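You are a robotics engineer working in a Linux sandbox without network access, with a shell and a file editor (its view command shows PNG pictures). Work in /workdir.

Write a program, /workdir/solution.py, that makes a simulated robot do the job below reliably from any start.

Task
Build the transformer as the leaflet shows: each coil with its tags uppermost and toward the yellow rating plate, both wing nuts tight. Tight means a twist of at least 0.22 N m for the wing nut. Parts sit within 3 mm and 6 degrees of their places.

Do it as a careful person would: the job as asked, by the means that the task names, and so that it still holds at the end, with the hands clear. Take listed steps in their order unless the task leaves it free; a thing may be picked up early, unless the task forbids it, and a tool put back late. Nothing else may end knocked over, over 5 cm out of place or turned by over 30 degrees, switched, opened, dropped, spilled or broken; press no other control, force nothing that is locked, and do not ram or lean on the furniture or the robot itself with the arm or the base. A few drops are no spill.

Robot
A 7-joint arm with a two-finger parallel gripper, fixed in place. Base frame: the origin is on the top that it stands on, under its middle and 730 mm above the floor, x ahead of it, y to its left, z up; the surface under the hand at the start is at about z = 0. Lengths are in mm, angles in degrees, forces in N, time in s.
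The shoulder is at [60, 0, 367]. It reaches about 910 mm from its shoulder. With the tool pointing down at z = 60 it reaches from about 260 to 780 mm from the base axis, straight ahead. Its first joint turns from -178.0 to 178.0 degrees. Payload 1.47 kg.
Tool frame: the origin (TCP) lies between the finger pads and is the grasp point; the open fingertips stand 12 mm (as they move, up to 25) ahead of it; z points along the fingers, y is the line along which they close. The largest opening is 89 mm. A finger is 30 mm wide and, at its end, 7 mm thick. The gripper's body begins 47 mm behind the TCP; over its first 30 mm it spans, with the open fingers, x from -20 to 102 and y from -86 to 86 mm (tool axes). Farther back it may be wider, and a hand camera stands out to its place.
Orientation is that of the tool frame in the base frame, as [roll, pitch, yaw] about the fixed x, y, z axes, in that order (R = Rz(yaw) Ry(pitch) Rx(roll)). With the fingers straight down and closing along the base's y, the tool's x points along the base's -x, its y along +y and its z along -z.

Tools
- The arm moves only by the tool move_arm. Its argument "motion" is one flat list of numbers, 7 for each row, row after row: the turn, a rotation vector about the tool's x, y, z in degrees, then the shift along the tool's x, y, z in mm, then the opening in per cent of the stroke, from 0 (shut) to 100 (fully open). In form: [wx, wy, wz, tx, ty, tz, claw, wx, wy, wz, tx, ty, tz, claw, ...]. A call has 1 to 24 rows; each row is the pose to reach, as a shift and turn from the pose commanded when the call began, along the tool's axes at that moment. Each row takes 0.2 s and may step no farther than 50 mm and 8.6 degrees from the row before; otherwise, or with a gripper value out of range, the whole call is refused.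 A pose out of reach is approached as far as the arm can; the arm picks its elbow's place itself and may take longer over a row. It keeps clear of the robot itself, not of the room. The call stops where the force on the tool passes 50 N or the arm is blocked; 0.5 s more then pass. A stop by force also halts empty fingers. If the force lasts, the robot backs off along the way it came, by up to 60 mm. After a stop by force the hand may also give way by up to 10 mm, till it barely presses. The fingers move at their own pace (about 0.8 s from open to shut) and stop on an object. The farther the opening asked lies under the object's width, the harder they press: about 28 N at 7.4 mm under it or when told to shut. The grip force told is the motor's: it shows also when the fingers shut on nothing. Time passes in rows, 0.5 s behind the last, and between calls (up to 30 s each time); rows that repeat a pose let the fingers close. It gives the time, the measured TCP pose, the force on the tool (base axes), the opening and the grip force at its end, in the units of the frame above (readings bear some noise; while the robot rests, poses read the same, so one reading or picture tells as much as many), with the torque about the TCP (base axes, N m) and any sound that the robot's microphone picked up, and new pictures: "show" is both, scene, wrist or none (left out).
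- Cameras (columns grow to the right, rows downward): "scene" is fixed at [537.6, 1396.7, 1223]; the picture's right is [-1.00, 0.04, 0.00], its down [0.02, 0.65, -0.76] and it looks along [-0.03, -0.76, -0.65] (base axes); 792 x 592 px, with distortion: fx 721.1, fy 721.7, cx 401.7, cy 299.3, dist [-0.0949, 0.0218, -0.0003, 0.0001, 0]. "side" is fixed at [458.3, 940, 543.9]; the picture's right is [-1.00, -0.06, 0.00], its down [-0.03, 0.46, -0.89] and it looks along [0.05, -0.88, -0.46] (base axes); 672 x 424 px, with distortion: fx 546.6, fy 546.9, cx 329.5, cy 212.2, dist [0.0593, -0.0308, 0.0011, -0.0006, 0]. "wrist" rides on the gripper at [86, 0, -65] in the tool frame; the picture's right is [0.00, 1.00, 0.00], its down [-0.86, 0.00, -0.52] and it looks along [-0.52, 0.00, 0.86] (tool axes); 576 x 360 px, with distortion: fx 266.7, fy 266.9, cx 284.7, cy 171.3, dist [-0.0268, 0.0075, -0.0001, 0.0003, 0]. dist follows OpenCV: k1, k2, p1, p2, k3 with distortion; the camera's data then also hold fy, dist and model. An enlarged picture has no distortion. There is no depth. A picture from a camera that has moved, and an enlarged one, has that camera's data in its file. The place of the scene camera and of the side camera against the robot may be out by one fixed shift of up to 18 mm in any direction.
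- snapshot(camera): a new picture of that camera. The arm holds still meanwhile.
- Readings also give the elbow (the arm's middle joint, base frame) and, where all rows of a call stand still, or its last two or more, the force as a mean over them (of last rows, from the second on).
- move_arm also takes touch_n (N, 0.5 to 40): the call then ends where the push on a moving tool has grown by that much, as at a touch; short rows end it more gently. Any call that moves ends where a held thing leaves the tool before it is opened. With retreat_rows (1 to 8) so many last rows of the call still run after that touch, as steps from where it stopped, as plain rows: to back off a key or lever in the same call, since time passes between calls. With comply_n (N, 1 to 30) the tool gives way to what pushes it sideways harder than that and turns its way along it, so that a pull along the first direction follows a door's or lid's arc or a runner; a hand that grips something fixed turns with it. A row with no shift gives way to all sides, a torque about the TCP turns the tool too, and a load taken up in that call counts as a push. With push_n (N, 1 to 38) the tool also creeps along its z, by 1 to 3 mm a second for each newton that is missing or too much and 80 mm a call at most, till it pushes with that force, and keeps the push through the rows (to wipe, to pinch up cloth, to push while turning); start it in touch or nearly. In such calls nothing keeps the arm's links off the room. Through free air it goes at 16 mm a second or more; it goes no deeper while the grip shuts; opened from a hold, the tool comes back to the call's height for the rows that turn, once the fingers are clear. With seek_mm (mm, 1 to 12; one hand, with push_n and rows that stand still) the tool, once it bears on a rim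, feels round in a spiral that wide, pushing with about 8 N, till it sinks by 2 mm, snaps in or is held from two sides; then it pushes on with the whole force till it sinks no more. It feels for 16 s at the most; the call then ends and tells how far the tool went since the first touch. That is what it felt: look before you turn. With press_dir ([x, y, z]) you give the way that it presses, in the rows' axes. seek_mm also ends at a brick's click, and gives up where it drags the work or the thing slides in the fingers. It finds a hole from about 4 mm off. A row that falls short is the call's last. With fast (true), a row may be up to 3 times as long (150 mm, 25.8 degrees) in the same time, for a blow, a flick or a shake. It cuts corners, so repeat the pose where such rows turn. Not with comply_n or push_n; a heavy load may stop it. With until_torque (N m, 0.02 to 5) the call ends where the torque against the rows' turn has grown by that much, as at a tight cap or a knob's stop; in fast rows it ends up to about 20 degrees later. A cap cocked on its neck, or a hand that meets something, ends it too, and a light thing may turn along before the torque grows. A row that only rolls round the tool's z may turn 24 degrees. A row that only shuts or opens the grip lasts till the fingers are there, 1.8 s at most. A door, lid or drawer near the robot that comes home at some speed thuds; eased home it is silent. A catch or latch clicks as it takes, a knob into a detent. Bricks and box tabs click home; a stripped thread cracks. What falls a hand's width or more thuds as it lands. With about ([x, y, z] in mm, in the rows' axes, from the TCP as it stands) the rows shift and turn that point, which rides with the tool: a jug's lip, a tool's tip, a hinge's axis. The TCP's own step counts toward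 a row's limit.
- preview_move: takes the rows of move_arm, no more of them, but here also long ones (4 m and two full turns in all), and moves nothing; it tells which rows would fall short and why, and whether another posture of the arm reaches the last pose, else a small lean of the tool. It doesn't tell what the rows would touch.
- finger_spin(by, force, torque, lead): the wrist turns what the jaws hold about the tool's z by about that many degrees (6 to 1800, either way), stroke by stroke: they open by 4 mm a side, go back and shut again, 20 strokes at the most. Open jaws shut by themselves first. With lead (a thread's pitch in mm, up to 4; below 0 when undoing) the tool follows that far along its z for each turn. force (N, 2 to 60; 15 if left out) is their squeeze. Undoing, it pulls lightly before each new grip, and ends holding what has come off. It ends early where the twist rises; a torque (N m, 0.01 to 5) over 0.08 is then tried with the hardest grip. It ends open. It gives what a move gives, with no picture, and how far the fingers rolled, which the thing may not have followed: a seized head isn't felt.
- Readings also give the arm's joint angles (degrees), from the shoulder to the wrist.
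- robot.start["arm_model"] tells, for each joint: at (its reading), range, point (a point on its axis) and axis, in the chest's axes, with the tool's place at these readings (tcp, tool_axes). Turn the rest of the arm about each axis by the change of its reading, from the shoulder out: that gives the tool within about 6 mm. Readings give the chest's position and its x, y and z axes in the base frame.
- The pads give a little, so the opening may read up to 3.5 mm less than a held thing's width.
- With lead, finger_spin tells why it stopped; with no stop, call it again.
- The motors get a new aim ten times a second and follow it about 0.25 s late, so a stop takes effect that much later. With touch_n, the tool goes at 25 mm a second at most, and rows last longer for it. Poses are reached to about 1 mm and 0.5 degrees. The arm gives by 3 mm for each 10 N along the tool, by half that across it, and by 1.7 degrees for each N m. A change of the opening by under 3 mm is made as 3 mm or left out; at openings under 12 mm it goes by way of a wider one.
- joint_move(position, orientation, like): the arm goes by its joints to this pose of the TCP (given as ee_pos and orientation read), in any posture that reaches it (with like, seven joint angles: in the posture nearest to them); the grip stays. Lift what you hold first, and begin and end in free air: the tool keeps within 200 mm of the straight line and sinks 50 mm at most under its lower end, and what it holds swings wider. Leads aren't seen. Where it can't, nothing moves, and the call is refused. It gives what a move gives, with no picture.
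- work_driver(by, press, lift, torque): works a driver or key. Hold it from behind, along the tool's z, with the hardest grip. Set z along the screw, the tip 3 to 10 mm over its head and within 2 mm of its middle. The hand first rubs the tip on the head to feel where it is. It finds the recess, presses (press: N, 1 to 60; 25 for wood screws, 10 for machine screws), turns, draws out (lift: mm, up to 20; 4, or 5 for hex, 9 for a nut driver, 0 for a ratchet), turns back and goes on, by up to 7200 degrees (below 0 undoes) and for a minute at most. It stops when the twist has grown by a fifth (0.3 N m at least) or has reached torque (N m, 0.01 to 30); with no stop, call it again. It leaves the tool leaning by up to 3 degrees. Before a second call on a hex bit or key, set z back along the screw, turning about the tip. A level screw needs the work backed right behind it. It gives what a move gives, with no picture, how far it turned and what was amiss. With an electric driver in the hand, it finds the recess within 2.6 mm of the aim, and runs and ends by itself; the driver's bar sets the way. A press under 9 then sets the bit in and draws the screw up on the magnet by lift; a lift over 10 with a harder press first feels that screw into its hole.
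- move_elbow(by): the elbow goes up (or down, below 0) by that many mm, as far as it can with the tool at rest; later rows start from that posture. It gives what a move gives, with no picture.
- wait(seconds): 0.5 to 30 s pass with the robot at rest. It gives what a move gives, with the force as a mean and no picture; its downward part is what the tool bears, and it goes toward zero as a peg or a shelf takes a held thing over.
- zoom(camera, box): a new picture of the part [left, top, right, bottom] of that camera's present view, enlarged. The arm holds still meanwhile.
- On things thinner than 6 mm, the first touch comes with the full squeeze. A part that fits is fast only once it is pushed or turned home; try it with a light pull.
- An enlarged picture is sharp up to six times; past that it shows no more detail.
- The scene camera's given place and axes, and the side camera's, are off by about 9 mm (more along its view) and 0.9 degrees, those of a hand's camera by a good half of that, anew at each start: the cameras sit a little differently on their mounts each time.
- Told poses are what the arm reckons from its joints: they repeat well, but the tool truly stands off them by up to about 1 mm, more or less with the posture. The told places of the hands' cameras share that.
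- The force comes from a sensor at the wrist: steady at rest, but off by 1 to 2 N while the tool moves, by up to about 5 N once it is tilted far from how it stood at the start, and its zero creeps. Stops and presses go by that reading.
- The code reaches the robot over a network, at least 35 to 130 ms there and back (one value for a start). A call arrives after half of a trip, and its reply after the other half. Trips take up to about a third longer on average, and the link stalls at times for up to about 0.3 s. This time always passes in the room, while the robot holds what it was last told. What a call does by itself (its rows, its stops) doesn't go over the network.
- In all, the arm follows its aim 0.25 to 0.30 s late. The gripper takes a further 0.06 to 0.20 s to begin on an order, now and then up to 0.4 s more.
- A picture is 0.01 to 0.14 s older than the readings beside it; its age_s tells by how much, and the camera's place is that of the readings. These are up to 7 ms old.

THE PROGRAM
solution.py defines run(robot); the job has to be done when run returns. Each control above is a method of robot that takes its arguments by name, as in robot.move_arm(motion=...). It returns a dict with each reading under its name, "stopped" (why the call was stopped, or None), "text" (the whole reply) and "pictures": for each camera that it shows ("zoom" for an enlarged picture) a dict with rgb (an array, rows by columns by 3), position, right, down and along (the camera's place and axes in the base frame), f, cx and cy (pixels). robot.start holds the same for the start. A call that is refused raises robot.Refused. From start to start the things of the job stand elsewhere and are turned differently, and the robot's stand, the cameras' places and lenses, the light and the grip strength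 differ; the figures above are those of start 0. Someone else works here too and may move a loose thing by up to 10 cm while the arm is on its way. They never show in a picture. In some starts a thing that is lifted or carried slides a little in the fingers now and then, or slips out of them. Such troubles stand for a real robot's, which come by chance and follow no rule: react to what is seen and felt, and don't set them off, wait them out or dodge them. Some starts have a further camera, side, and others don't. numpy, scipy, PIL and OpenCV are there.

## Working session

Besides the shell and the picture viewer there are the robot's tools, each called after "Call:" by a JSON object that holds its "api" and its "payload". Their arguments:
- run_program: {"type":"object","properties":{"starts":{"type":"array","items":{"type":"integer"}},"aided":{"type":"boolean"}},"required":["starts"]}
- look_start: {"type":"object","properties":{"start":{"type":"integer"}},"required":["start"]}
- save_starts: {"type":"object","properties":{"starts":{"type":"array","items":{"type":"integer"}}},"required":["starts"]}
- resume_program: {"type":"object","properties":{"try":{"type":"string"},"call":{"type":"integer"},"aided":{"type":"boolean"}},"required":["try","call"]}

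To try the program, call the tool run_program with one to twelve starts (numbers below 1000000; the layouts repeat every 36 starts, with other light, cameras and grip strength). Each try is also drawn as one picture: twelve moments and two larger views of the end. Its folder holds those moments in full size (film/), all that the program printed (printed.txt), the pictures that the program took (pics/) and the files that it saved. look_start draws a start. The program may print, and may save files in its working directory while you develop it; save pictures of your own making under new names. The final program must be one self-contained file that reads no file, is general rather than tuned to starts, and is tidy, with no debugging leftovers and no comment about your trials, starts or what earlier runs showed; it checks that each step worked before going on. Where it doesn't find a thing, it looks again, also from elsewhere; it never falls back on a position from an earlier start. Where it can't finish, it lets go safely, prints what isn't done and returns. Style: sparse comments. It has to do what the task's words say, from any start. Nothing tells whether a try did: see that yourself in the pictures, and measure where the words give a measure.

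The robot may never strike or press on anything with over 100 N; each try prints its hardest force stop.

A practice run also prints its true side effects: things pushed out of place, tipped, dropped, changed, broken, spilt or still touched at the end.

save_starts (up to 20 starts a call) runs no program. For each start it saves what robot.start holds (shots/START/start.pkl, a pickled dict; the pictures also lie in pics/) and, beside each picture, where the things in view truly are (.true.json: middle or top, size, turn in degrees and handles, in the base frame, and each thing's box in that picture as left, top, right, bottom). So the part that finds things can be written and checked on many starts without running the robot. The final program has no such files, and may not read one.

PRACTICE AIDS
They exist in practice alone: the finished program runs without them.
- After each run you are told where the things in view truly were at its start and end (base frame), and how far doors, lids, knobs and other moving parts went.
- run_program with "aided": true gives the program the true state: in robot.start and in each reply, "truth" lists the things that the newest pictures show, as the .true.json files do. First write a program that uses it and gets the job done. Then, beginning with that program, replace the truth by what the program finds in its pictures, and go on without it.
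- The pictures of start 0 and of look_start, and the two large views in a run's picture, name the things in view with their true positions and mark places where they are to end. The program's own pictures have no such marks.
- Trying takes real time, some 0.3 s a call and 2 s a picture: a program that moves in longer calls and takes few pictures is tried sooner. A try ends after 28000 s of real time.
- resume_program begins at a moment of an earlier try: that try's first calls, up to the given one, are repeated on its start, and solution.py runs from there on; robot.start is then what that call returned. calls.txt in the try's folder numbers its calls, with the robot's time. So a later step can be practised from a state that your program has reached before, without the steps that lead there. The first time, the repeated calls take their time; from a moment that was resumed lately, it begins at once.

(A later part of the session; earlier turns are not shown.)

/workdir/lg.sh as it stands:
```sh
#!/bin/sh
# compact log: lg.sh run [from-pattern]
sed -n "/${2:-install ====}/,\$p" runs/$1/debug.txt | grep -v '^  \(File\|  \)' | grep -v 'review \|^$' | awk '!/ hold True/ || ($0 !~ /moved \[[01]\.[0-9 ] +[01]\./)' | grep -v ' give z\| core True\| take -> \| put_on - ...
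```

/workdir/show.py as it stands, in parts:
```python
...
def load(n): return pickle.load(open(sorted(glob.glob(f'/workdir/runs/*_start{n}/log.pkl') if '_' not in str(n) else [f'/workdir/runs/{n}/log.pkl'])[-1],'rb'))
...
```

Call:
{"api": "run_program", "payload": {"starts": [0,1,7,17], "aided": true}}

```text
start 0: the program ran to its end; ended at 202 s after 141 calls; force stops 0; side effects: none; picture: runs/020_start0/film.png
truly, at the start (base frame, mm): fibre collar middle [534.0, 195.0, 19.0], turned -135.0 degrees; fibre collar middle [590.0, 251.0, 19.0], turned -135.0 degrees; yellow coil middle [685.0, 393.0, 19.0], turned -172.0 degrees; green coil middle [617.0, 178.0, 21.0], turned -144.0 degrees; fibre collar middle [277.0, -23.0, 19.0], turned -133.0 degrees; fibre collar middle [222.0, -81.0, 19.0], turned -133.0 degrees; yellow coil middle [377.0, -113.0, 24.0], turned -167.0 degrees; green coil middle [295.0, -150.0, 21.0], turned -133.0 degrees; laminated yoke middle [735.0, 151.0, 16.0], turned 48.0 degrees; clamp strap middle [222.0, -205.0, 20.0], turned -43.0 degrees; wing nut middle [787.0, 295.0, 8.0], turned 141.0 degrees; wing nut middle [193.0, -265.0, 11.0], turned -160.0 degrees; transformer core middle [445.0, 50.0, 70.0], turned -135.0 degrees; transformer leaflet middle [565.0, -187.0, 133.0], turned -132.0 degrees; yoke board middle [252.0, -116.0, 10.0], turned -133.0 degrees; coil board middle [626.0, 223.0, 10.0], turned -135.0 degrees
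truly, at the end (base frame, mm): fibre collar middle [534.0, 195.0, 19.0], turned -135.0 degrees; fibre collar middle [590.0, 251.0, 19.0], turned -135.0 degrees; yellow coil middle [685.0, 393.0, 19.0], turned -172.0 degrees; green coil middle [617.0, 178.0, 21.0], turned -144.0 degrees; fibre collar middle [277.0, -23.0, 19.0], turned -133.0 degrees; fibre collar middle [222.0, -81.0, 19.0], turned -133.0 degrees; yellow coil middle [377.0, -113.0, 24.0], turned -167.0 degrees; green coil middle [295.0, -150.0, 21.0], turned -133.0 degrees; laminated yoke middle [735.0, 151.0, 16.0], turned 48.0 degrees; clamp strap middle [222.0, -205.0, 20.0], turned -43.0 degrees; wing nut middle [847.0, 278.0, 7.0], turned 130.0 degrees; wing nut middle [393.0, 271.0, 11.0], turned -150.0 degrees; coil board middle [626.0, 223.0, 10.0], turned -135.0 degrees; transformer core middle [445.0, 50.0, 70.0], turned -135.0 degrees
explored t=95 pics=42 things=12 boards=2 leaflet=True
ready held [-0.4  0.  35.7] rot [-0.  -0.2 -0. ] w 4.0
TROUBLE approach the part is not where it was
TROUBLE choose no way to take the wing nut
TROUBLE choose no way to take the wing nut
TROUBLE choose no way to take the wing nut
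TROUBLE choose no way to take the wing nut
TROUBLE choose no way to take the wing nut
TROUBLE choose no way to take the wing nut
TROUBLE choose no way to take the wing nut
TROUBLE choose no way to take the wing nut
TROUBLE choose no way to take the wing nut
TROUBLE choose no way to take the wing nut
TROUBLE choose no way to take the wing nut
TROUBLE choose no way to take the wing nut
TROUBLE choose no way to take the wing nut
Not finished: the wing nut would not go on. Not put on: collar, collar, yellow coil, yellow coil, collar, collar, green coil, green coil, yoke, strap, wing nut.
t=202 real=310 cpu=91 calls=141

start 1: the program ran to its end; ended at 821 s after 516 calls; force stops 1, the hardest at 50 N; side effects: tr nut on the floor; picture: runs/020_start1/film.png
truly, at the start (base frame, mm): fibre collar middle [242.0, 411.0, 19.0], turned -89.0 degrees; fibre collar middle [241.0, 491.0, 19.0], turned -89.0 degrees; yellow coil middle [385.0, 480.0, 24.0], turned -174.0 degrees; green coil middle [390.0, 678.0, 12.0], turned 120.0 degrees; fibre collar middle [230.0, 46.0, 19.0], turned -96.0 degrees; fibre collar middle [222.0, -33.0, 19.0], turned -96.0 degrees; yellow coil middle [351.0, 24.0, 24.0], turned 83.0 degrees; green coil middle [321.0, -43.0, 21.0], turned -96.0 degrees; laminated yoke middle [202.0, 640.0, 19.0], turned -37.0 degrees; clamp strap middle [298.0, -131.0, 20.0], turned -6.0 degrees; wing nut middle [408.0, 558.0, 8.0], turned 92.0 degrees; wing nut middle [390.0, -48.0, 7.0], turned -137.0 degrees; transformer core middle [280.0, 250.0, 70.0], turned -90.0 degrees; yoke board middle [267.0, -43.0, 10.0], turned -96.0 degrees; transformer leaflet middle [563.0, 365.0, 133.0], turned -88.0 degrees
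truly, at the end (base frame, mm): fibre collar middle [242.0, 411.0, 19.0], turned -89.0 degrees; fibre collar middle [241.0, 491.0, 19.0], turned -89.0 degrees; yellow coil middle [385.0, 480.0, 24.0], turned -174.0 degrees; green coil middle [390.0, 678.0, 12.0], turned 120.0 degrees; fibre collar middle [230.0, 46.0, 19.0], turned -96.0 degrees; fibre collar middle [222.0, -33.0, 19.0], turned -96.0 degrees; yellow coil middle [351.0, 24.0, 24.0], turned 83.0 degrees; green coil middle [321.0, -43.0, 21.0], turned -96.0 degrees; laminated yoke middle [202.0, 640.0, 19.0], turned -37.0 degrees; clamp strap middle [298.0, -131.0, 20.0], turned -6.0 degrees; wing nut middle [-4.0, 572.0, -719.0], turned 103.0 degrees; wing nut middle [89.0, 548.0, 11.0], turned 90.0 degrees
explored t=109 pics=43 things=12 boards=2 leaflet=True
TROUBLE take something is in the way of the fingers
TROUBLE take something is in the way of the fingers
TROUBLE choose no way to take the wing nut
TROUBLE take something is in the way of the fingers
TROUBLE take the fingers did not close on the part
TROUBLE take the fingers did not close on the part
TROUBLE approach the part is not where it was
TROUBLE take the fingers did not close on the part
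ready held [-0.4  0.  35.3] rot [-0.  -0.5 -0. ] w 3.9
TROUBLE take the fingers did not close on the part
TROUBLE take the fingers did not close on the part
TROUBLE take the fingers did not close on the part
TROUBLE take the fingers did not close on the part
TROUBLE approach no room for the fingers
TROUBLE approach no room for the fingers
TROUBLE approach no room for the fingers
TROUBLE approach no room for the fingers
Not finished: the wing nut would not go on. Not put on: collar, collar, yellow coil, yellow coil, collar, collar, green coil, green coil, yoke, strap, wing nut.
t=820 real=1016 cpu=262 calls=516

start 7: the program ran to its end; ended at 439 s after 310 calls; force stops 0; side effects: none; picture: runs/020_start7/film.png
truly, at the start (base frame, mm): fibre collar middle [467.0, 130.0, 19.0], turned -136.0 degrees; fibre collar middle [524.0, 185.0, 19.0], turned -136.0 degrees; yellow coil middle [563.0, 68.0, 24.0], turned -44.0 degrees; green coil middle [682.0, 93.0, 17.0], turned -19.0 degrees; fibre collar middle [197.0, -101.0, 19.0], turned -131.0 degrees; fibre collar middle [145.0, -161.0, 19.0], turned -131.0 degrees; yellow coil middle [272.0, -166.0, 24.0], turned -131.0 degrees; green coil middle [220.0, -226.0, 21.0], turned -131.0 degrees; laminated yoke middle [619.0, 187.0, 21.0], turned -60.0 degrees; clamp strap middle [149.0, -284.0, 20.0], turned -41.0 degrees; wing nut middle [648.0, 278.0, 7.0], turned 109.0 degrees; wing nut middle [170.0, -371.0, 8.0], turned 75.0 degrees; transformer leaflet middle [480.0, -292.0, 133.0], turned -141.0 degrees; yoke board middle [175.0, -194.0, 10.0], turned -131.0 degrees; transformer core middle [375.0, -21.0, 70.0], turned -135.0 degrees
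truly, at the end (base frame, mm): fibre collar middle [467.0, 130.0, 19.0], turned -136.0 degrees; fibre collar middle [524.0, 185.0, 19.0], turned -136.0 degrees; yellow coil middle [563.0, 68.0, 24.0], turned -44.0 degrees; green coil middle [682.0, 93.0, 17.0], turned -19.0 degrees; fibre collar middle [198.0, -99.0, 19.0], turned -132.0 degrees; fibre collar middle [144.0, -159.0, 19.0], turned -132.0 degrees; yellow coil middle [272.0, -165.0, 24.0], turned -132.0 degrees; green coil middle [219.0, -225.0, 21.0], turned -132.0 degrees; laminated yoke middle [619.0, 187.0, 21.0], turned -60.0 degrees; clamp strap middle [148.0, -282.0, 20.0], turned -42.0 degrees; wing nut middle [471.0, 394.0, 11.0], turned -150.0 degrees; wing nut middle [412.0, 282.0, 11.0], turned -150.0 degrees; coil board middle [559.0, 156.0, 10.0], turned -136.0 degrees
explored t=142 pics=75 things=12 boards=2 leaflet=True
TROUBLE take the fingers did not close on the part
TROUBLE take the fingers did not close on the part
ready held [-0.1  0.  35.8] rot [-0.  -1.4  0. ] w 4.0
ready held [-0.4  0.1 35.4] rot [-0.  -1.2  0. ] w 4.0
t=439 real=591 cpu=137 calls=310

start 17: the program ran to its end; ended at 482 s after 286 calls; force stops 0; side effects: tr nut on the floor; picture: runs/020_start17/film.png
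truly, at the start (base frame, mm): fibre collar middle [240.0, 415.0, 19.0], turned -90.0 degrees; fibre collar middle [240.0, 495.0, 19.0], turned -90.0 degrees; yellow coil middle [279.0, 587.0, 24.0], turned 88.0 degrees; green coil middle [182.0, 628.0, 20.0], turned 73.0 degrees; fibre collar middle [214.0, 86.0, 19.0], turned -89.0 degrees; fibre collar middle [216.0, 6.0, 19.0], turned -89.0 degrees; yellow coil middle [343.0, 83.0, 24.0], turned -54.0 degrees; green coil middle [374.0, -9.0, 21.0], turned 84.0 degrees; laminated yoke middle [296.0, 680.0, 12.0], turned 35.0 degrees; clamp strap middle [303.0, -82.0, 20.0], turned 1.0 degrees; wing nut middle [163.0, 526.0, 7.0], turned -96.0 degrees; wing nut middle [297.0, -142.0, 7.0], turned 16.0 degrees; transformer leaflet middle [540.0, 343.0, 133.0], turned -95.0 degrees; transformer core middle [280.0, 250.0, 70.0], turned -90.0 degrees; coil board middle [285.0, 500.0, 10.0], turned -90.0 degrees; yoke board middle [261.0, 2.0, 10.0], turned -89.0 degrees
truly, at the end (base frame, mm): fibre collar middle [240.0, 415.0, 19.0], turned -90.0 degrees; fibre collar middle [240.0, 495.0, 19.0], turned -90.0 degrees; yellow coil middle [279.0, 587.0, 24.0], turned 88.0 degrees; green coil middle [182.0, 628.0, 20.0], turned 73.0 degrees; fibre collar middle [214.0, 86.0, 19.0], turned -89.0 degrees; fibre collar middle [216.0, 6.0, 19.0], turned -89.0 degrees; yellow coil middle [343.0, 83.0, 24.0], turned -54.0 degrees; green coil middle [374.0, -9.0, 21.0], turned 84.0 degrees; laminated yoke middle [296.0, 680.0, 12.0], turned 35.0 degrees; clamp strap middle [303.0, -82.0, 20.0], turned 1.0 degrees; wing nut middle [87.0, 378.0, 11.0], turned 0.0 degrees; transformer core middle [280.0, 250.0, 70.0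], turned -90.0 degrees; coil board middle [285.0, 500.0, 10.0], turned -90.0 degrees
explored t=106 pics=43 things=12 boards=2 leaflet=True
ready held [-0.1  0.  35.2] rot [ 0. -0. -0.] w 4.0
TROUBLE approach no room for the fingers
TROUBLE approach no room for the fingers
TROUBLE approach no room for the fingers
TROUBLE approach no room for the fingers
Not finished: the wing nut would not go on. Not put on: collar, collar, yellow coil, yellow coil, collar, collar, green coil, green coil, yoke, strap, wing nut.
t=482 real=588 cpu=141 calls=286
```

```bash
cd /workdir; ./lg.sh 020_start0 | sed -n 1,26p; echo ------; ./lg.sh 020_start7 | cut -c1-170
```

```text
[63 95s] install ======== wing nut -36 133.5
[63 95s] choose -> wing nut [ 192.5 -266.6   10.6] tilt 1 yaw 21 m78 s0.82 p[38] cost 2 Y lean 0 tcp [ 192.5 -266.6   35.6] open 29 slant 0
[66 110s] rej wing nut [ 192.5 -264.8   10.6] tilt 0 yaw 21 m22 s0.49 p[38, 42]
[66 110s] add wing nut [ 192.5 -264.8   10.6] tilt 1 yaw 21 m73 s0.80 p[42]
[73 118s] NUT READY held [-0.4  0.  35.7] rot [-0.  -0.2 -0. ] w 4.0
[82 132s] add wing nut [393.2 270.6  10.6] tilt 1 yaw 30 m67 s0.77 p[47]
[82 132s] set_down -> [393.2 270.5   0.4]
[82 132s] install ======== wing nut 36 133.5
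[82 132s] choose -> wing nut [788.3 294.7   7.5] tilt 90 yaw 141 m79 s0.76 p[10, 19] cost 240 X lean 30 tcp [791.4 298.6  29.8] open 52 slant 0
[86 140s] rej wing nut [789.3 294.7   7.5] tilt 91 yaw 133 m-62 s0.03 p[48]
[86 140s] approach TROUBLE the part is not where it was
[87 142s] look_about (['wing nut'], array([788.3, 294.7,   7.5]))
[89 148s] look_at -> (True, (array([788.3, 294.7,   0. ]), -35, 380))
[91 148s] add wing nut [848.  277.7   7.3] tilt 90 yaw 130 m53 s0.64 p[50]
[91 148s] choose TROUBLE no way to take the wing nut
[92 151s] look_about (['wing nut'], array([848. , 277.7,   7.3]))
[93 152s] look_at -> (True, (array([848. , 277.7,   0. ]), -35, 380))
[95 152s] add wing nut [846.6 277.2   7.8] tilt 91 yaw 130 m62 s0.68 p[52]
[95 152s] choose TROUBLE no way to take the wing nut
[96 155s] look_about (['wing nut'], array([846.6, 277.2,   7.8]))
[97 156s] look_at -> (True, (array([846.6, 277.2,   0. ]), -35, 380))
[99 156s] add wing nut [847.  277.3   7.7] tilt 90 yaw 130 m58 s0.67 p[54]
[99 156s] choose TROUBLE no way to take the wing nut
[100 159s] look_about (['wing nut'], array([847. , 277.3,   7.7]))
[101 160s] look_at -> (True, (array([847. , 277.3,   0. ]), -35, 380))
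[103 160s] add wing nut [846.4 278.    7.8] tilt 91 yaw 130 m57 s0.65 p[56]
------
[106 142s] install ======== wing nut -36 133.5
[106 142s] choose -> wing nut [647.8 278.9   6.4] tilt 117 yaw 109 m71 s0.74 p[23, 59] cost -46 push lean 0 tcp [629.5 263.6  34.7] open 0 slant 0
[112 155s] add wing nut [646.9 279.7   6.4] tilt 117 yaw 109 m67 s0.71 p[23, 59, 75]
[116 162s] lower -> short -1.0 z 33.7 F [0.2 0.  0.1]
[117 164s]   stop: move_arm stopped in row 10: the force on the tool changed by as much as was ask  [-0.1 -0.1  0.1]
[121 168s] add wing nut [666.  300.    6.2] tilt 116 yaw 130 m67 s0.71 p[77]
[121 168s] push -> [32.2 27.   0. ]
[121 168s] choose -> wing nut [666.  300.    6.2] tilt 116 yaw 130 m67 s0.71 p[77] cost -84 push lean 0 tcp [647.8 284.7  27.2] open 0 slant 0
[124 173s] add wing nut [665.9 300.1   6.2] tilt 117 yaw 130 m67 s0.71 p[77, 78]
[133 186s] add wing nut [696.2 325.8   6.3] tilt 116 yaw 129 m66 s0.71 p[80]
[133 186s] push -> [32.2 27.   0. ]
[133 186s] choose -> wing nut [696.2 325.8   6.3] tilt 116 yaw 129 m66 s0.71 p[80] cost -69 push lean 0 tcp [680.7 352.6  27.2] open 0 slant 0
[137 192s] rej wing nut [696.8 323.7   6.8] tilt 114 yaw 127 m43 s0.59 p[80, 81]
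[137 192s] add wing nut [696.6 323.5   6.4] tilt 116 yaw 129 m70 s0.74 p[81]
[141 196s] add wing nut [696.5 324.4   6.6] tilt 116 yaw 130 m68 s0.74 p[81, 83]
[146 205s]   stop: move_arm stopped in row 11: the force on the tool changed by as much as was ask  [0.7 0.1 1.3]
[150 209s] rej wing nut [677.4 356.    6.5] tilt 114 yaw 126 m-48 s0.09 p[85]
[150 209s] push -> [-21.   36.4   0. ]
[150 209s] choose -> wing nut [ 171.4 -369.6    9. ] tilt 81 yaw 76 m55 s0.63 p[74] cost -34 push lean 0 tcp [ 159.5 -349.1   34.7] open 0 slant 0
[155 218s] add wing nut [ 170.8 -371.1    8.8] tilt 81 yaw 75 m62 s0.69 p[74, 86]
[164 232s] add wing nut [ 189.4 -402.4    7.5] tilt 93 yaw 50 m70 s0.77 p[88]
[164 232s] push -> [ 21.  -36.4   0. ]
[164 232s] choose -> wing nut [ 189.4 -402.4    7.5] tilt 93 yaw 50 m70 s0.77 p[88] cost 154 X lean 3 tcp [ 195.6 -408.    26.2] open 52 slant 0
[169 242s] add wing nut [ 189.7 -401.5    7.7] tilt 89 yaw 50 m78 s0.77 p[88, 89]
[176 256s] take TROUBLE the fingers did not close on the part
[177 258s] look_about (['wing nut'], array([ 189.4, -402.4,    7.5]))
[179 261s] look_at -> (True, (array([ 189.4, -402.4,    0. ]), -35, 380))
[181 261s] rej wing nut [ 188.3 -401.2    7.4] tilt 89 yaw 49 m-52 s0.09 p[93]
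[182 261s] add wing nut [ 175.3 -380.9    7.3] tilt 91 yaw 64 m65 s0.72 p[94]
[183 261s] rej None
[184 261s] rej None
[185 261s] rej None
[186 261s] rej None
[187 267s] look_at -> (True, (array([ 189.4, -402.4,    0. ]), 35, 380))
[189 267s] add wing nut [ 174.8 -381.1    7.3] tilt 90 yaw 65 m70 s0.72 p[94, 100]
[190 267s] rej None
[191 267s] rej None
[192 267s] rej wing nut [ 175.5 -381.6    8.2] tilt 93 yaw 65 m26 s0.60 p[103]
[193 267s] rej None
[193 267s] choose -> wing nut [ 174.8 -381.1    7.3] tilt 90 yaw 65 m70 s0.72 p[94, 100] cost 231 X lean 0 tcp [ 186.  -386.5   27.8] open 51 slant 0
[198 277s] add wing nut [ 174.2 -380.9    7.2] tilt 90 yaw 65 m72 s0.73 p[94, 100, 105]
[205 289s] take TROUBLE the fingers did not close on the part
[206 290s] look_about (['wing nut'], array([ 174.8, -381.1,    7.3]))
[208 294s] look_at -> (True, (array([ 174.8, -381.1,    0. ]), -35, 380))
[210 294s] add wing nut [ 182.4 -369.4   11. ] tilt 4 yaw 117 m77 s0.77 p[109]
[211 294s] rej None
[212 294s] rej None
[213 294s] rej None
[214 294s] rej None
[215 299s] look_at -> (True, (array([ 174.8, -381.1,    0. ]), 35, 380))
[217 299s] add wing nut [ 181.6 -369.9   10.7] tilt 3 yaw 116 m69 s0.73 p[109, 115]
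[218 299s] rej None
[219 299s] rej None
[220 299s] rej None
[221 299s] rej None
[221 299s] choose -> wing nut [ 181.6 -369.9   10.7] tilt 3 yaw 116 m69 s0.73 p[109, 115] cost 4 Y lean 0 tcp [ 181.6 -369.9   35.7] open 29 slant 0
[224 306s] add wing nut [ 182.  -369.1   10.7] tilt 2 yaw 116 m69 s0.75 p[109, 115, 120]
[231 314s] NUT READY held [-0.1  0.  35.8] rot [-0.  -1.4  0. ] w 4.0
[240 330s] add wing nut [410.3 281.6  10.7] tilt 1 yaw -150 m68 s0.77 p[125]
[240 330s] set_down -> [409.4 282.1   0.7]
[240 330s] install ======== wing nut 36 133.5
[242 334s] look_at -> (True, (array([576.2, 165. ,   0. ]), -35, 400))
[244 334s] add wing nut [690.6 336.2   7.4] tilt 89 yaw 120 m62 s0.67 p[127]
[244 334s] choose -> wing nut [690.6 336.2   7.4] tilt 89 yaw 120 m62 s0.67 p[127] cost 232 X lean 1 tcp [692.6 337.3  27.9] open 51 slant 0
[251 348s] rej wing nut [691.1 333.1   7.3] tilt 90 yaw 120 m36 s0.54 p[127, 128]
[251 348s] add wing nut [691.1 333.1   7.3] tilt 90 yaw 120 m77 s0.75 p[128]
[258 358s] needs regrip held [-9.6 -0.4 18.3] rot [12.5  0.2  1.8] w 37.6
[266 370s] add wing nut [496.7 364.8   7.2] tilt 90 yaw 139 m74 s0.74 p[133]
[266 370s] set_down -> [489.2 357.    8.5]
[266 370s] choose -> wing nut [496.7 364.8   7.2] tilt 90 yaw 139 m74 s0.74 p[133] cost 154 X lean 15 tcp [505.4 374.7  28.5] open 52 slant 0
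[270 376s] add wing nut [496.8 364.7   7.4] tilt 90 yaw 139 m74 s0.73 p[133, 134]
[277 388s] needs regrip held [-18.3  -0.3  18.3] rot [14.2  0.6  0.8] w 37.6
[288 405s] add wing nut [466.6 394.7  10.5] tilt 1 yaw 91 m77 s0.76 p[139]
[288 405s] set_down -> [464.2 394.7   2.9]
[288 405s] choose -> wing nut [466.6 394.7  10.5] tilt 1 yaw 91 m77 s0.76 p[139] cost 4 Y lean 0 tcp [466.6 394.7  35.4] open 29 slant 0
[293 412s] add wing nut [467.3 396.   10.5] tilt 1 yaw 92 m70 s0.76 p[139, 140]
[300 420s] NUT READY held [-0.4  0.1 35.4] rot [-0.  -1.2  0. ] w 4.0
[308 433s] add wing nut [469.1 394.1  10.6] tilt 1 yaw 30 m70 s0.78 p[145]
[308 433s] set_down -> [468.8 393.8   0.6]
```

```bash
cd /workdir && ./lg.sh 020_start1 | grep -v 'rej None\|look_a' | cut -c1-170 | head -120
```

```text
[67 109s] install ======== wing nut -36 133.5
[67 109s] choose -> wing nut [407.5 558.6   7.5] tilt 92 yaw 92 m70 s0.71 p[23] cost 206 X lean 0 tcp [414.9 558.9  25. ] open 52 slant 0
[71 127s] add wing nut [408.  559.1   7.7] tilt 92 yaw 92 m68 s0.71 p[23, 43]
[78 137s] hold True held [17.9 -0.3 16.8] rot [ 1.3  1.8 -0.2] w 37.5 moved [0.4 2.3] s0.65 p46
[78 137s] needs regrip held [17.9 -0.3 16.8] rot [ 1.3  1.8 -0.2] w 37.5
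[81 142s] hold True held [17.8 -1.7 17.4] rot [ 0.9 -2.7 -4.4] w 37.5 moved [1.5 6.2] s0.62 p47
[88 152s] add wing nut [ 87.1 421.7   6.9] tilt 118 yaw 4 m74 s0.78 p[49]
[88 152s] set_down -> [ 86.8 437.4   8.1]
[88 152s] choose -> wing nut [ 87.1 421.7   6.9] tilt 118 yaw 4 m74 s0.78 p[49] cost 232 X lean 2 tcp [ 88.2 407.   25.8] open 52 slant 0
[91 156s] add wing nut [ 87.4 421.9   6.8] tilt 118 yaw 4 m73 s0.77 p[49, 50]
[98 165s] needs regrip held [22.  -0.1 12.6] rot [-0.4 28.7  0.4] w 38.1
[103 174s]   stop: move_arm stopped in row 11: the force on the tool changed by as much as was ask  [0.  0.  0.5]
[106 177s] rej wing nut [ 85.6 426.8   7.4] tilt 89 yaw -4 m-7 s0.32 p[55]
[106 177s] set_down -> [ 87.2 437.9   8.5]
[106 177s] choose -> wing nut [390.1 -47.7   8.2] tilt 87 yaw -137 m74 s0.76 p[28, 37] cost -34 push lean 0 tcp [372.5 -32.9  34.7] open 0 slant 0
[110 185s] add wing nut [390.2 -48.2   7.9] tilt 88 yaw -137 m72 s0.74 p[28, 37, 56]
[115 194s]   stop: move_arm stopped in row 10: the force on the tool changed by as much as was ask  [ 0.1  0.  -0.2]
[119 198s] add wing nut [406.  -59.9   7.5] tilt 90 yaw -93 m75 s0.75 p[58]
[119 198s] push -> [ 32.2 -27.    0. ]
[119 198s] choose -> wing nut [406.  -59.9   7.5] tilt 90 yaw -93 m75 s0.75 p[58] cost 155 X lean 1 tcp [398.3 -59.6  26.5] open 51 slant 0
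[123 209s] add wing nut [406.7 -59.1   7.6] tilt 90 yaw -93 m78 s0.76 p[58, 59]
[130 220s] hold True held [-18.7  -0.6  18.3] rot [17.9  1.1  1.5] w 37.2 moved [0.9 3. ] s0.75 p62
[130 220s] needs regrip held [-18.7  -0.6  18.3] rot [17.9  1.1  1.5] w 37.2
[135 229s]   stop: move_arm stopped in row 6: the force on the tool changed by as much as was aske  [ 0.2  0.1 -0.4]
[135 229s] lower -> short 10.1 z 36.8 F [ 0.2  0.1 -0.4]
[138 232s] rej wing nut [ 87.1 427.7  31.7] tilt 23 yaw 82 m-30 s0.22 p[64]
[138 232s] set_down -> [ 84.6 428.   13.1]
[143 238s] rej wing nut [184.9 483.8  21.5] tilt 21 yaw 85 m26 s0.51 p[66]
[150 247s] rej wing nut [ 92.6 426.5  10.8] tilt 3 yaw 1 m37 s0.56 p[71]
[151 247s] rej wing nut [101.8 426.   12.2] tilt 169 yaw -0 m30 s0.54 p[72]
[158 256s] add green coil [321.6 -41.9  21.4] tilt 1 yaw -95 m183 s0.74 p[39, 76]
[159 256s] add strap [ 298.3 -130.3   19.8] tilt 6 yaw 174 m151 s0.78 p[42, 77]
[172 271s] add wing nut [ 75.8 426.1   9.1] tilt 100 yaw 26 m43 s0.61 p[88]
[176 271s] rej wing nut [189.1 491.8  21.3] tilt 19 yaw 113 m28 s0.51 p[92]
[176 271s] choose -> wing nut [ 75.8 426.1   9.1] tilt 100 yaw 26 m43 s0.61 p[88] cost 163 X lean 10 tcp [ 80.2 415.9  28. ] open 51 slant 0
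[179 284s] add wing nut [ 76.1 426.    7.4] tilt 90 yaw 25 m65 s0.68 p[88, 93]
[182 292s]   stop: move_arm stopped in row 11: the force on the tool changed by as much as was ask  [0.6 0.3 0.8]
[182 292s] lower -> short 6.5 z 32.9 F [0.6 0.3 0.8]
[187 294s] rej wing nut [ 76.6 424.8   8. ] tilt 94 yaw 26 m27 s0.59 p[98]
[188 294s] rej wing nut [ 76.4 423.5   8.6] tilt 88 yaw 27 m41 s0.61 p[99]
[189 294s] rej wing nut [ 77.  423.5  10. ] tilt 74 yaw 27 m37 s0.59 p[100]
[190 294s] take TROUBLE something is in the way of the fingers
[196 304s] rej wing nut [185.7 526.   21.7] tilt 23 yaw 83 m28 s0.52 p[104]
[197 304s] rej wing nut [ 75.2 426.    8.6] tilt 90 yaw 25 m31 s0.69 p[105]
[204 309s] rej wing nut [378.2 651.8   7.5] tilt 97 yaw -180 m19 s0.50 p[111]
[204 309s] choose -> wing nut [ 76.1 426.    7.4] tilt 90 yaw 25 m65 s0.68 p[88, 93] cost 155 X lean 0 tcp [ 79.4 419.3  26.4] open 52 slant 0
[207 321s] add wing nut [ 76.  425.7   7.3] tilt 90 yaw 26 m68 s0.70 p[88, 93, 112]
[210 329s]   stop: move_arm stopped in row 12: the force on the tool changed by as much as was ask  [ 0.2  0.3 -0.4]
[210 329s] lower -> short 4.6 z 33.2 F [ 0.2  0.3 -0.4]
[213 330s] rej wing nut [ 77.5 423.2   9.5] tilt 78 yaw 28 m36 s0.58 p[115]
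[214 330s] add wing nut [ 78.9 420.3  12.2] tilt 92 yaw 27 m51 s0.62 p[116]
[214 330s] take TROUBLE something is in the way of the fingers
[215 334s] choose TROUBLE no way to take the wing nut
[219 339s] add wing nut [ 75.7 424.3   7.5] tilt 89 yaw 26 m44 s0.62 p[118]
[221 339s] rej wing nut [186.9 525.6  21.7] tilt 23 yaw 83 m31 s0.54 p[120]
[226 346s] add wing nut [ 76.4 424.8   7.9] tilt 89 yaw 26 m50 s0.63 p[118, 124]
[229 346s] rej wing nut [ 77.7 422.3   8.5] tilt 84 yaw 24 m-9 s0.18 p[127]
[230 346s] choose -> wing nut [ 76.4 424.8   7.9] tilt 89 yaw 26 m50 s0.63 p[118, 124] cost 157 X lean 14 tcp [ 82.  413.4  29.5] open 51 slant 0
[233 359s] add wing nut [ 76.3 425.4   7.7] tilt 90 yaw 26 m61 s0.68 p[118, 124, 129]
[236 368s]   stop: move_arm stopped in row 12: the force on the tool changed by as much as was ask  [0.4 0.6 1.6]
[236 368s] lower -> short 5.9 z 32.6 F [0.4 0.6 1.6]
[239 370s] add wing nut [ 96.7 402.8   8.6] tilt 94 yaw 43 m75 s0.75 p[132]
[239 370s] take TROUBLE something is in the way of the fingers
[240 372s] choose -> wing nut [ 96.7 402.8   8.6] tilt 94 yaw 43 m75 s0.75 p[132] cost 154 X lean 4 tcp [102.8 396.4  27.1] open 51 slant 0
[243 380s] add wing nut [ 96.2 403.6   7.3] tilt 89 yaw 45 m83 s0.77 p[132, 133]
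[250 393s] take TROUBLE the fingers did not close on the part
[251 395s] choose -> wing nut [ 96.2 403.6   7.3] tilt 89 yaw 45 m83 s0.77 p[] cost 153 X lean 14 tcp [105.3 394.4  28.7] open 51 slant 0
[254 401s] add wing nut [ 88.3 403.1   7.4] tilt 91 yaw -5 m76 s0.78 p[136]
[260 412s] add wing nut [ 88.1 403.9   7.3] tilt 90 yaw -5 m82 s0.79 p[136, 138]
[267 424s] take TROUBLE the fingers did not close on the part
[268 425s] choose -> wing nut [ 88.1 403.9   7.3] tilt 90 yaw -5 m82 s0.79 p[] cost 158 X lean 0 tcp [ 86.8 387.3  26.3] open 51 slant 0
[271 430s] rej wing nut [ 87.5 402.9   7.7] tilt 86 yaw -3 m-47 s0.13 p[141]
[271 430s] approach TROUBLE the part is not where it was
[276 437s] rej wing nut [ 76.9 425.4   7.7] tilt 89 yaw 32 m27 s0.69 p[144]
[277 437s] rej wing nut [187.2 524.4  21.8] tilt 28 yaw 81 m27 s0.51 p[145]
[278 437s] rej wing nut [187.8 496.9  19.9] tilt 177 yaw 99 m27 s0.53 p[146]
[284 442s] choose -> wing nut [ 76.3 425.4   7.7] tilt 90 yaw 26 m61 s0.68 p[118, 124, 129] cost 155 X lean 0 tcp [ 79.7 418.7  26.7] open 51 slant 0
[287 454s] add wing nut [ 76.9 426.9   7.2] tilt 90 yaw 33 m62 s0.68 p[152]
[292 464s]   stop: move_arm stopped in row 1: the force on the tool passed its limit at 50 N (the   [0.3 0.5 4.9]
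[294 467s] take TROUBLE the fingers did not close on the part
[298 471s] add wing nut [ 87.2 431.9   9.3] tilt 78 yaw 83 m76 s0.73 p[156]
[300 471s] rej wing nut [186.2 525.5  21.7] tilt 23 yaw 83 m26 s0.51 p[158]
[301 471s] add wing nut [101.7 409.9   8.7] tilt 85 yaw 56 m43 s0.61 p[159]
[301 471s] choose -> wing nut [101.7 409.9   8.7] tilt 85 yaw 56 m43 s0.61 p[159] cost 143 X lean 10 tcp [110.4 403.8  28.2] open 52 slant 0
[304 483s] add wing nut [101.  411.1   7.5] tilt 93 yaw 53 m67 s0.72 p[159, 160]
[311 495s] needs regrip held [-17.5   0.2  18.6] rot [ 3.7  0.2 -0.5] w 38.1
[324 513s] add wing nut [ 88.  545.5  10.4] tilt 0 yaw 119 m79 s0.77 p[165]
[324 513s] set_down -> [ 86.1 545.4   2.7]
[324 513s] choose -> wing nut [ 88.  545.5  10.4] tilt 0 yaw 119 m79 s0.77 p[165] cost 5 Y lean 0 tcp [ 88.  545.5  35.4] open 29 slant 0
[331 528s] rej wing nut [ 88.4 547.8  10.6] tilt 1 yaw 119 m24 s0.51 p[165, 166]
[331 528s] add wing nut [ 88.5 548.   10.5] tilt 0 yaw 120 m62 s0.73 p[166]
[338 537s] NUT READY held [-0.4  0.  35.3] rot [-0.  -0.5 -0. ] w 3.9
[346 550s] add wing nut [ 88.4 547.8  10.8] tilt 1 yaw -90 m67 s0.76 p[171]
[346 550s] set_down -> [ 88.6 547.1   0.6]
[346 550s] install ======== wing nut 36 133.5
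[346 550s] choose -> wing nut [ 87.2 431.9   9.3] tilt 78 yaw 83 m76 s0.73 p[156] cost 141 X lean 2 tcp [ 95.  431.6  28.5] open 50 slant 0
[350 562s] rej wing nut [ 90.5 430.6   7.2] tilt 90 yaw 88 m36 s0.54 p[156, 172]
[350 562s] add wing nut [ 90.5 430.6   7.2] tilt 90 yaw 88 m79 s0.77 p[172]
[357 576s] take TROUBLE the fingers did not close on the part
[358 577s] choose -> wing nut [ 90.5 430.6   7.2] tilt 90 yaw 88 m79 s0.77 p[] cost 153 X lean 15 tcp [103.5 430.3  28.6] open 51 slant 0
[362 584s] add wing nut [ 90.1 435.4   7.3] tilt 90 yaw 103 m76 s0.75 p[175]
[369 597s] take TROUBLE the fingers did not close on the part
[370 599s] choose -> wing nut [ 90.1 435.4   7.3] tilt 90 yaw 103 m76 s0.75 p[] cost 153 X lean 15 tcp [102.9 438.3  28.6] open 51 slant 0
[373 604s] add wing nut [ 81.8 442.7   7.2] tilt 90 yaw 145 m74 s0.77 p[178]
[378 611s] add wing nut [ 82.  442.1   7.4] tilt 90 yaw 145 m76 s0.75 p[178, 180]
[385 624s] take TROUBLE the fingers did not close on the part
[386 625s] choose -> wing nut [ 82.  442.1   7.4] tilt 90 yaw 145 m76 s0.75 p[] cost 153 X lean 15 tcp [ 89.6 452.8  28.6] open 51 slant 0
[389 631s] add wing nut [ 72.9 446.7   7.2] tilt 90 yaw -171 m64 s0.72 p[183]
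[394 637s] add wing nut [ 74.  446.5   7.5] tilt 90 yaw -171 m69 s0.72 p[183, 185]
[401 651s] take TROUBLE the fingers did not close on the part
[402 653s] choose -> wing nut [ 74.  446.5   7.5] tilt 90 yaw -171 m69 s0.72 p[] cost 153 X lean 15 tcp [ 72.2 459.6  28.8] open 51 slant 0
[405 658s] add wing nut [ 61.2 447.8   6.5] tilt 115 yaw -122 m58 s0.76 p[188]
[406 658s] approach TROUBLE no room for the fingers
[407 661s] choose -> wing nut [ 61.2 447.8   6.5] tilt 115 yaw -122 m58 s0.76 p[188] cost -128 push lean 0 tcp [ 76.3 473.9  27.2] open 0 slant 0
[410 665s] add wing nut [ 62.1 448.2   6.3] tilt 115 yaw -122 m64 s0.76 p[188, 190]
[419 679s] add wing nut [ 49.4 415.8   6.7] tilt 113 yaw -86 m70 s0.77 p[192]
[419 679s] push -> [-21.  -36.4   0. ]
[419 679s] choose -> wing nut [ 49.4 415.8   6.7] tilt 113 yaw -86 m70 s0.77 p[192] cost 235 X lean 7 tcp [ 36.2 414.8  26.7] open 52 slant 0
[422 684s] add wing nut [ 50.  416.9   7. ] tilt 116 yaw -85 m72 s0.79 p[192, 193]
[423 684s] approach TROUBLE no room for the fingers
```

```bash
cd /workdir && ./lg.sh 020_start17 | grep -v 'rej None\|look_a' | cut -c1-170 | head -50; cat > /tmp/calls.py <<'E'
import pickle,sys
D=pickle.load(open(f'/workdir/runs/{sys.argv[1]}/dev.pkl','rb')); a,b=int(sys.argv[2]),int(sys.argv[3]); name=sys.argv[4] if len(sys.argv)>4 else 'nut'
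import numpy as np
for i,c in enumerate(D['calls'][a-1:b],a):
    r=c[2]; m=c[1].get('motion',[]); p=r.get('ee_pos')
    tr=[(t['centre'],t['yaw'],t['tilt'],t['foot_top_z']) for t in r.get('truth',[]) if name in t['name'] and (p is None or np.hypot(*(np.array(t['centre'])-p)[:2])<150)]
    print(i,c[0][:5],len(m)//7,round(m[-1]) if m else '',r.get('time_s'),p,r.get('width'),r.get('grasp_force'),r.get('force'),tr if c[0]!='zoom' else [k for k,q in enumerate(D['pics']) if q['call']==i])
E
python /tmp/calls.py 020_start7 169 177;python /tmp/calls.py 020_start7 199 206
```

```text
[65 106s] install ======== wing nut -36 133.5
[65 106s] choose -> wing nut [163.8 525.3   7.4] tilt 91 yaw -96 m63 s0.74 p[10, 19] cost 157 X lean 16 tcp [150.4 526.6  28.5] open 52 slant 0
[69 122s] add wing nut [163.9 526.4   7.5] tilt 91 yaw -96 m67 s0.74 p[10, 19, 43]
[76 132s] needs regrip held [-23.6   0.2  18.7] rot [-14.1   0.7   0.3] w 37.5
[88 154s] add wing nut [ 87.1 456.   10.5] tilt 0 yaw 91 m75 s0.75 p[48]
[88 154s] set_down -> [ 84.9 456.6   3.1]
[88 154s] choose -> wing nut [ 87.1 456.   10.5] tilt 0 yaw 91 m75 s0.75 p[48] cost 5 Y lean 0 tcp [ 87.1 456.   35.5] open 29 slant 0
[93 165s] add wing nut [ 87.9 456.1  10.6] tilt 0 yaw 91 m70 s0.76 p[48, 49]
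[100 173s] hold True held [-0.1  0.  35.2] rot [ 0. -0. -0.] w 4.0 moved [0. 0.] s0.44 p52
[100 173s] NUT READY held [-0.1  0.  35.2] rot [ 0. -0. -0.] w 4.0
[107 183s] add wing nut [ 88.6 457.6  10.7] tilt 1 yaw 90 m65 s0.75 p[54]
[107 183s] set_down -> [ 88.2 457.1   0.9]
[107 183s] install ======== wing nut 36 133.5
[107 183s] choose -> wing nut [ 296.2 -142.6    6.6] tilt 118 yaw 16 m83 s0.80 p[42] cost 229 X lean 2 tcp [ 299.1 -153.    25.3] open 52 slant 0
[111 192s] add wing nut [ 297.1 -142.6    6.5] tilt 117 yaw 16 m80 s0.80 p[42, 55]
[112 192s] approach TROUBLE no room for the fingers
[113 194s] choose -> wing nut [ 297.1 -142.6    6.5] tilt 117 yaw 16 m80 s0.80 p[42, 55] cost -43 push lean 0 tcp [ 301.3 -119.2   34.7] open 0 slant 0
[119 204s] add wing nut [ 297.7 -142.6    6.5] tilt 117 yaw 16 m79 s0.79 p[42, 55, 57]
[128 219s] add wing nut [ 288.8 -176.2    6.6] tilt 118 yaw -10 m60 s0.71 p[59]
[128 219s] push -> [ -7.3 -41.4   0. ]
[128 219s] choose -> wing nut [ 288.8 -176.2    6.6] tilt 118 yaw -10 m60 s0.71 p[59] cost 235 X lean 2 tcp [ 286.3 -190.7   25.5] open 52 slant 0
[133 227s] add wing nut [ 288.4 -176.2    6.5] tilt 117 yaw -10 m70 s0.75 p[59, 60]
[134 227s] approach TROUBLE no room for the fingers
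[135 230s] choose -> wing nut [ 288.4 -176.2    6.5] tilt 117 yaw -10 m70 s0.75 p[59, 60] cost -84 push lean 0 tcp [ 284.2 -152.7   27.2] open 0 slant 0
[139 236s] add wing nut [ 288.  -176.2    6.5] tilt 117 yaw -10 m70 s0.75 p[59, 60, 62]
[148 250s] add wing nut [ 297.8 -214.7    6.3] tilt 118 yaw 18 m61 s0.70 p[64]
[148 250s] push -> [  7.3 -41.4   0. ]
[148 250s] choose -> wing nut [ 297.8 -214.7    6.3] tilt 118 yaw 18 m61 s0.70 p[64] cost 235 X lean 2 tcp [ 302.3 -228.7   25.3] open 52 slant 0
[152 256s] add wing nut [ 298.1 -214.1    6.8] tilt 116 yaw 18 m67 s0.74 p[64, 65]
[153 256s] approach TROUBLE no room for the fingers
[154 259s] choose -> wing nut [ 298.1 -214.1    6.8] tilt 116 yaw 18 m67 s0.74 p[64, 65] cost -122 push lean 0 tcp [ 302.3 -190.6   27.2] open 0 slant 0
[158 265s] add wing nut [ 298.  -214.4    6.8] tilt 116 yaw 18 m71 s0.75 p[64, 65, 67]
[162 272s]   stop: move_arm stopped in row 12: the force on the tool changed by as much as was ask  [-0.2  0.2  0.4]
[162 272s] lower -> short 1.3 z 28.5 F [-0.2  0.2  0.4]
[163 274s]   stop: move_arm stopped in row 7: the force on the tool changed by as much as was aske  [-0.2  0.2  0.1]
[167 278s] add wing nut [ 296.5 -236.3    6.5] tilt 115 yaw 15 m79 s0.76 p[69]
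[167 278s] push -> [ -7.3 -41.4   0. ]
[167 278s] choose -> wing nut [ 296.5 -236.3    6.5] tilt 115 yaw 15 m79 s0.76 p[69] cost -146 push lean 0 tcp [ 300.6 -212.8   27.2] open 0 slant 0
[170 282s] add wing nut [ 296.6 -236.2    6.7] tilt 116 yaw 15 m78 s0.76 p[69, 70]
[179 296s] add wing nut [ 285.3 -275.7    6.6] tilt 118 yaw -18 m65 s0.72 p[72]
[179 296s] push -> [ -7.3 -41.4   0. ]
[179 296s] choose -> wing nut [ 285.3 -275.7    6.6] tilt 118 yaw -18 m65 s0.72 p[72] cost 235 X lean 2 tcp [ 280.7 -289.7   25.6] open 52 slant 0
[183 302s] add wing nut [ 285.6 -275.7    6.6] tilt 117 yaw -18 m70 s0.75 p[72, 73]
[184 302s] approach TROUBLE no room for the fingers
[185 305s] choose -> wing nut [ 285.6 -275.7    6.6] tilt 117 yaw -18 m70 s0.75 p[72, 73] cost -184 push lean 0 tcp [ 281.5 -252.2   27.2] open 0 slant 0
[189 311s] add wing nut [ 285.4 -275.7    6.6] tilt 117 yaw -18 m72 s0.76 p[72, 73, 75]
[193 318s]   stop: move_arm stopped in row 11: the force on the tool changed by as much as was ask  [-0.1 -0.1  0. ]
[193 318s] lower -> short 2.8 z 30.0 F [-0.1 -0.1  0. ]
[194 321s]   stop: move_arm stopped in row 11: the force on the tool changed by as much as was ask  [0.1 0.2 0.5]
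[198 325s] add wing nut [ 286.2 -316.2    6.5] tilt 117 yaw -22 m69 s0.74 p[77]
169 zoom 0  None None None None None [89]
170 zoom 0  None None None None None [90]
171 move_ 2 59 247.5 [199.0, -409.6, 84.3] 52.1 0.0 [-0.4, 0.1, -0.4] [([190.0, -402.0, 7.0], 50.0, 90, [-5.0, 20.0])]
172 move_ 12 59 250.6 [199.9, -409.4, 29.1] 52.1 0.0 [0.3, -0.2, 0.2] [([190.0, -402.0, 7.0], 50.0, 90, [-5.0, 20.0])]
173 zoom 0  None None None None None [91]
174 move_ 2 0 252.4 [200.5, -412.0, 32.6] 20.8 23.2 [0.6, -0.8, 6.1] [([192.0, -398.0, 8.0], 62.0, 84, [-7.0, 23.0])]
175 move_ 2 57 254.8 [200.5, -412.1, 32.4] 51.2 0.1 [-0.5, -0.3, -0.2] [([175.0, -382.0, 7.0], 64.0, 90, [-5.0, 20.0])]
176 move_ 5 57 256.4 [198.9, -409.3, 84.1] 51.2 0.0 [-0.2, 0.0, -0.2] [([175.0, -382.0, 7.0], 64.0, 90, [-5.0, 20.0])]
177 move_ 2 100 258.0 [199.1, -409.4, 84.0] 88.8 0.1 [-0.2, 0.2, 0.0] [([175.0, -382.0, 7.0], 64.0, 90, [-5.0, 20.0])]
199 zoom 0  None None None None None [106]
200 move_ 1 57 280.7 [189.4, -387.6, 82.9] 50.8 0.1 [0.1, 0.6, 0.3] [([175.0, -382.0, 7.0], 64.0, 90, [-5.0, 20.0])]
201 move_ 12 57 283.8 [188.9, -388.2, 27.8] 50.8 0.0 [0.0, -0.1, -0.3] [([175.0, -382.0, 7.0], 64.0, 90, [-5.0, 20.0])]
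202 zoom 0  None None None None None [107]
203 move_ 2 0 285.8 [189.4, -390.6, 29.1] 10.7 23.2 [0.3, -2.5, 2.4] [([177.0, -373.0, 7.0], 81.0, 90, [-2.0, 17.0])]
204 move_ 2 57 287.2 [189.5, -389.0, 27.7] 50.4 0.0 [1.9, -1.7, 0.0] [([189.0, -366.0, 9.0], 127.0, 80, [0.0, 19.0])]
205 move_ 5 57 288.9 [189.1, -388.5, 82.5] 50.8 0.1 [0.2, 0.1, -0.1] [([182.0, -371.0, 11.0], 116.0, 3, [-1.0, 22.0])]
206 move_ 2 100 290.5 [189.0, -388.5, 82.6] 88.8 0.1 [0.2, 0.2, 0.0] [([182.0, -371.0, 11.0], 116.0, 3, [-1.0, 22.0])]
```

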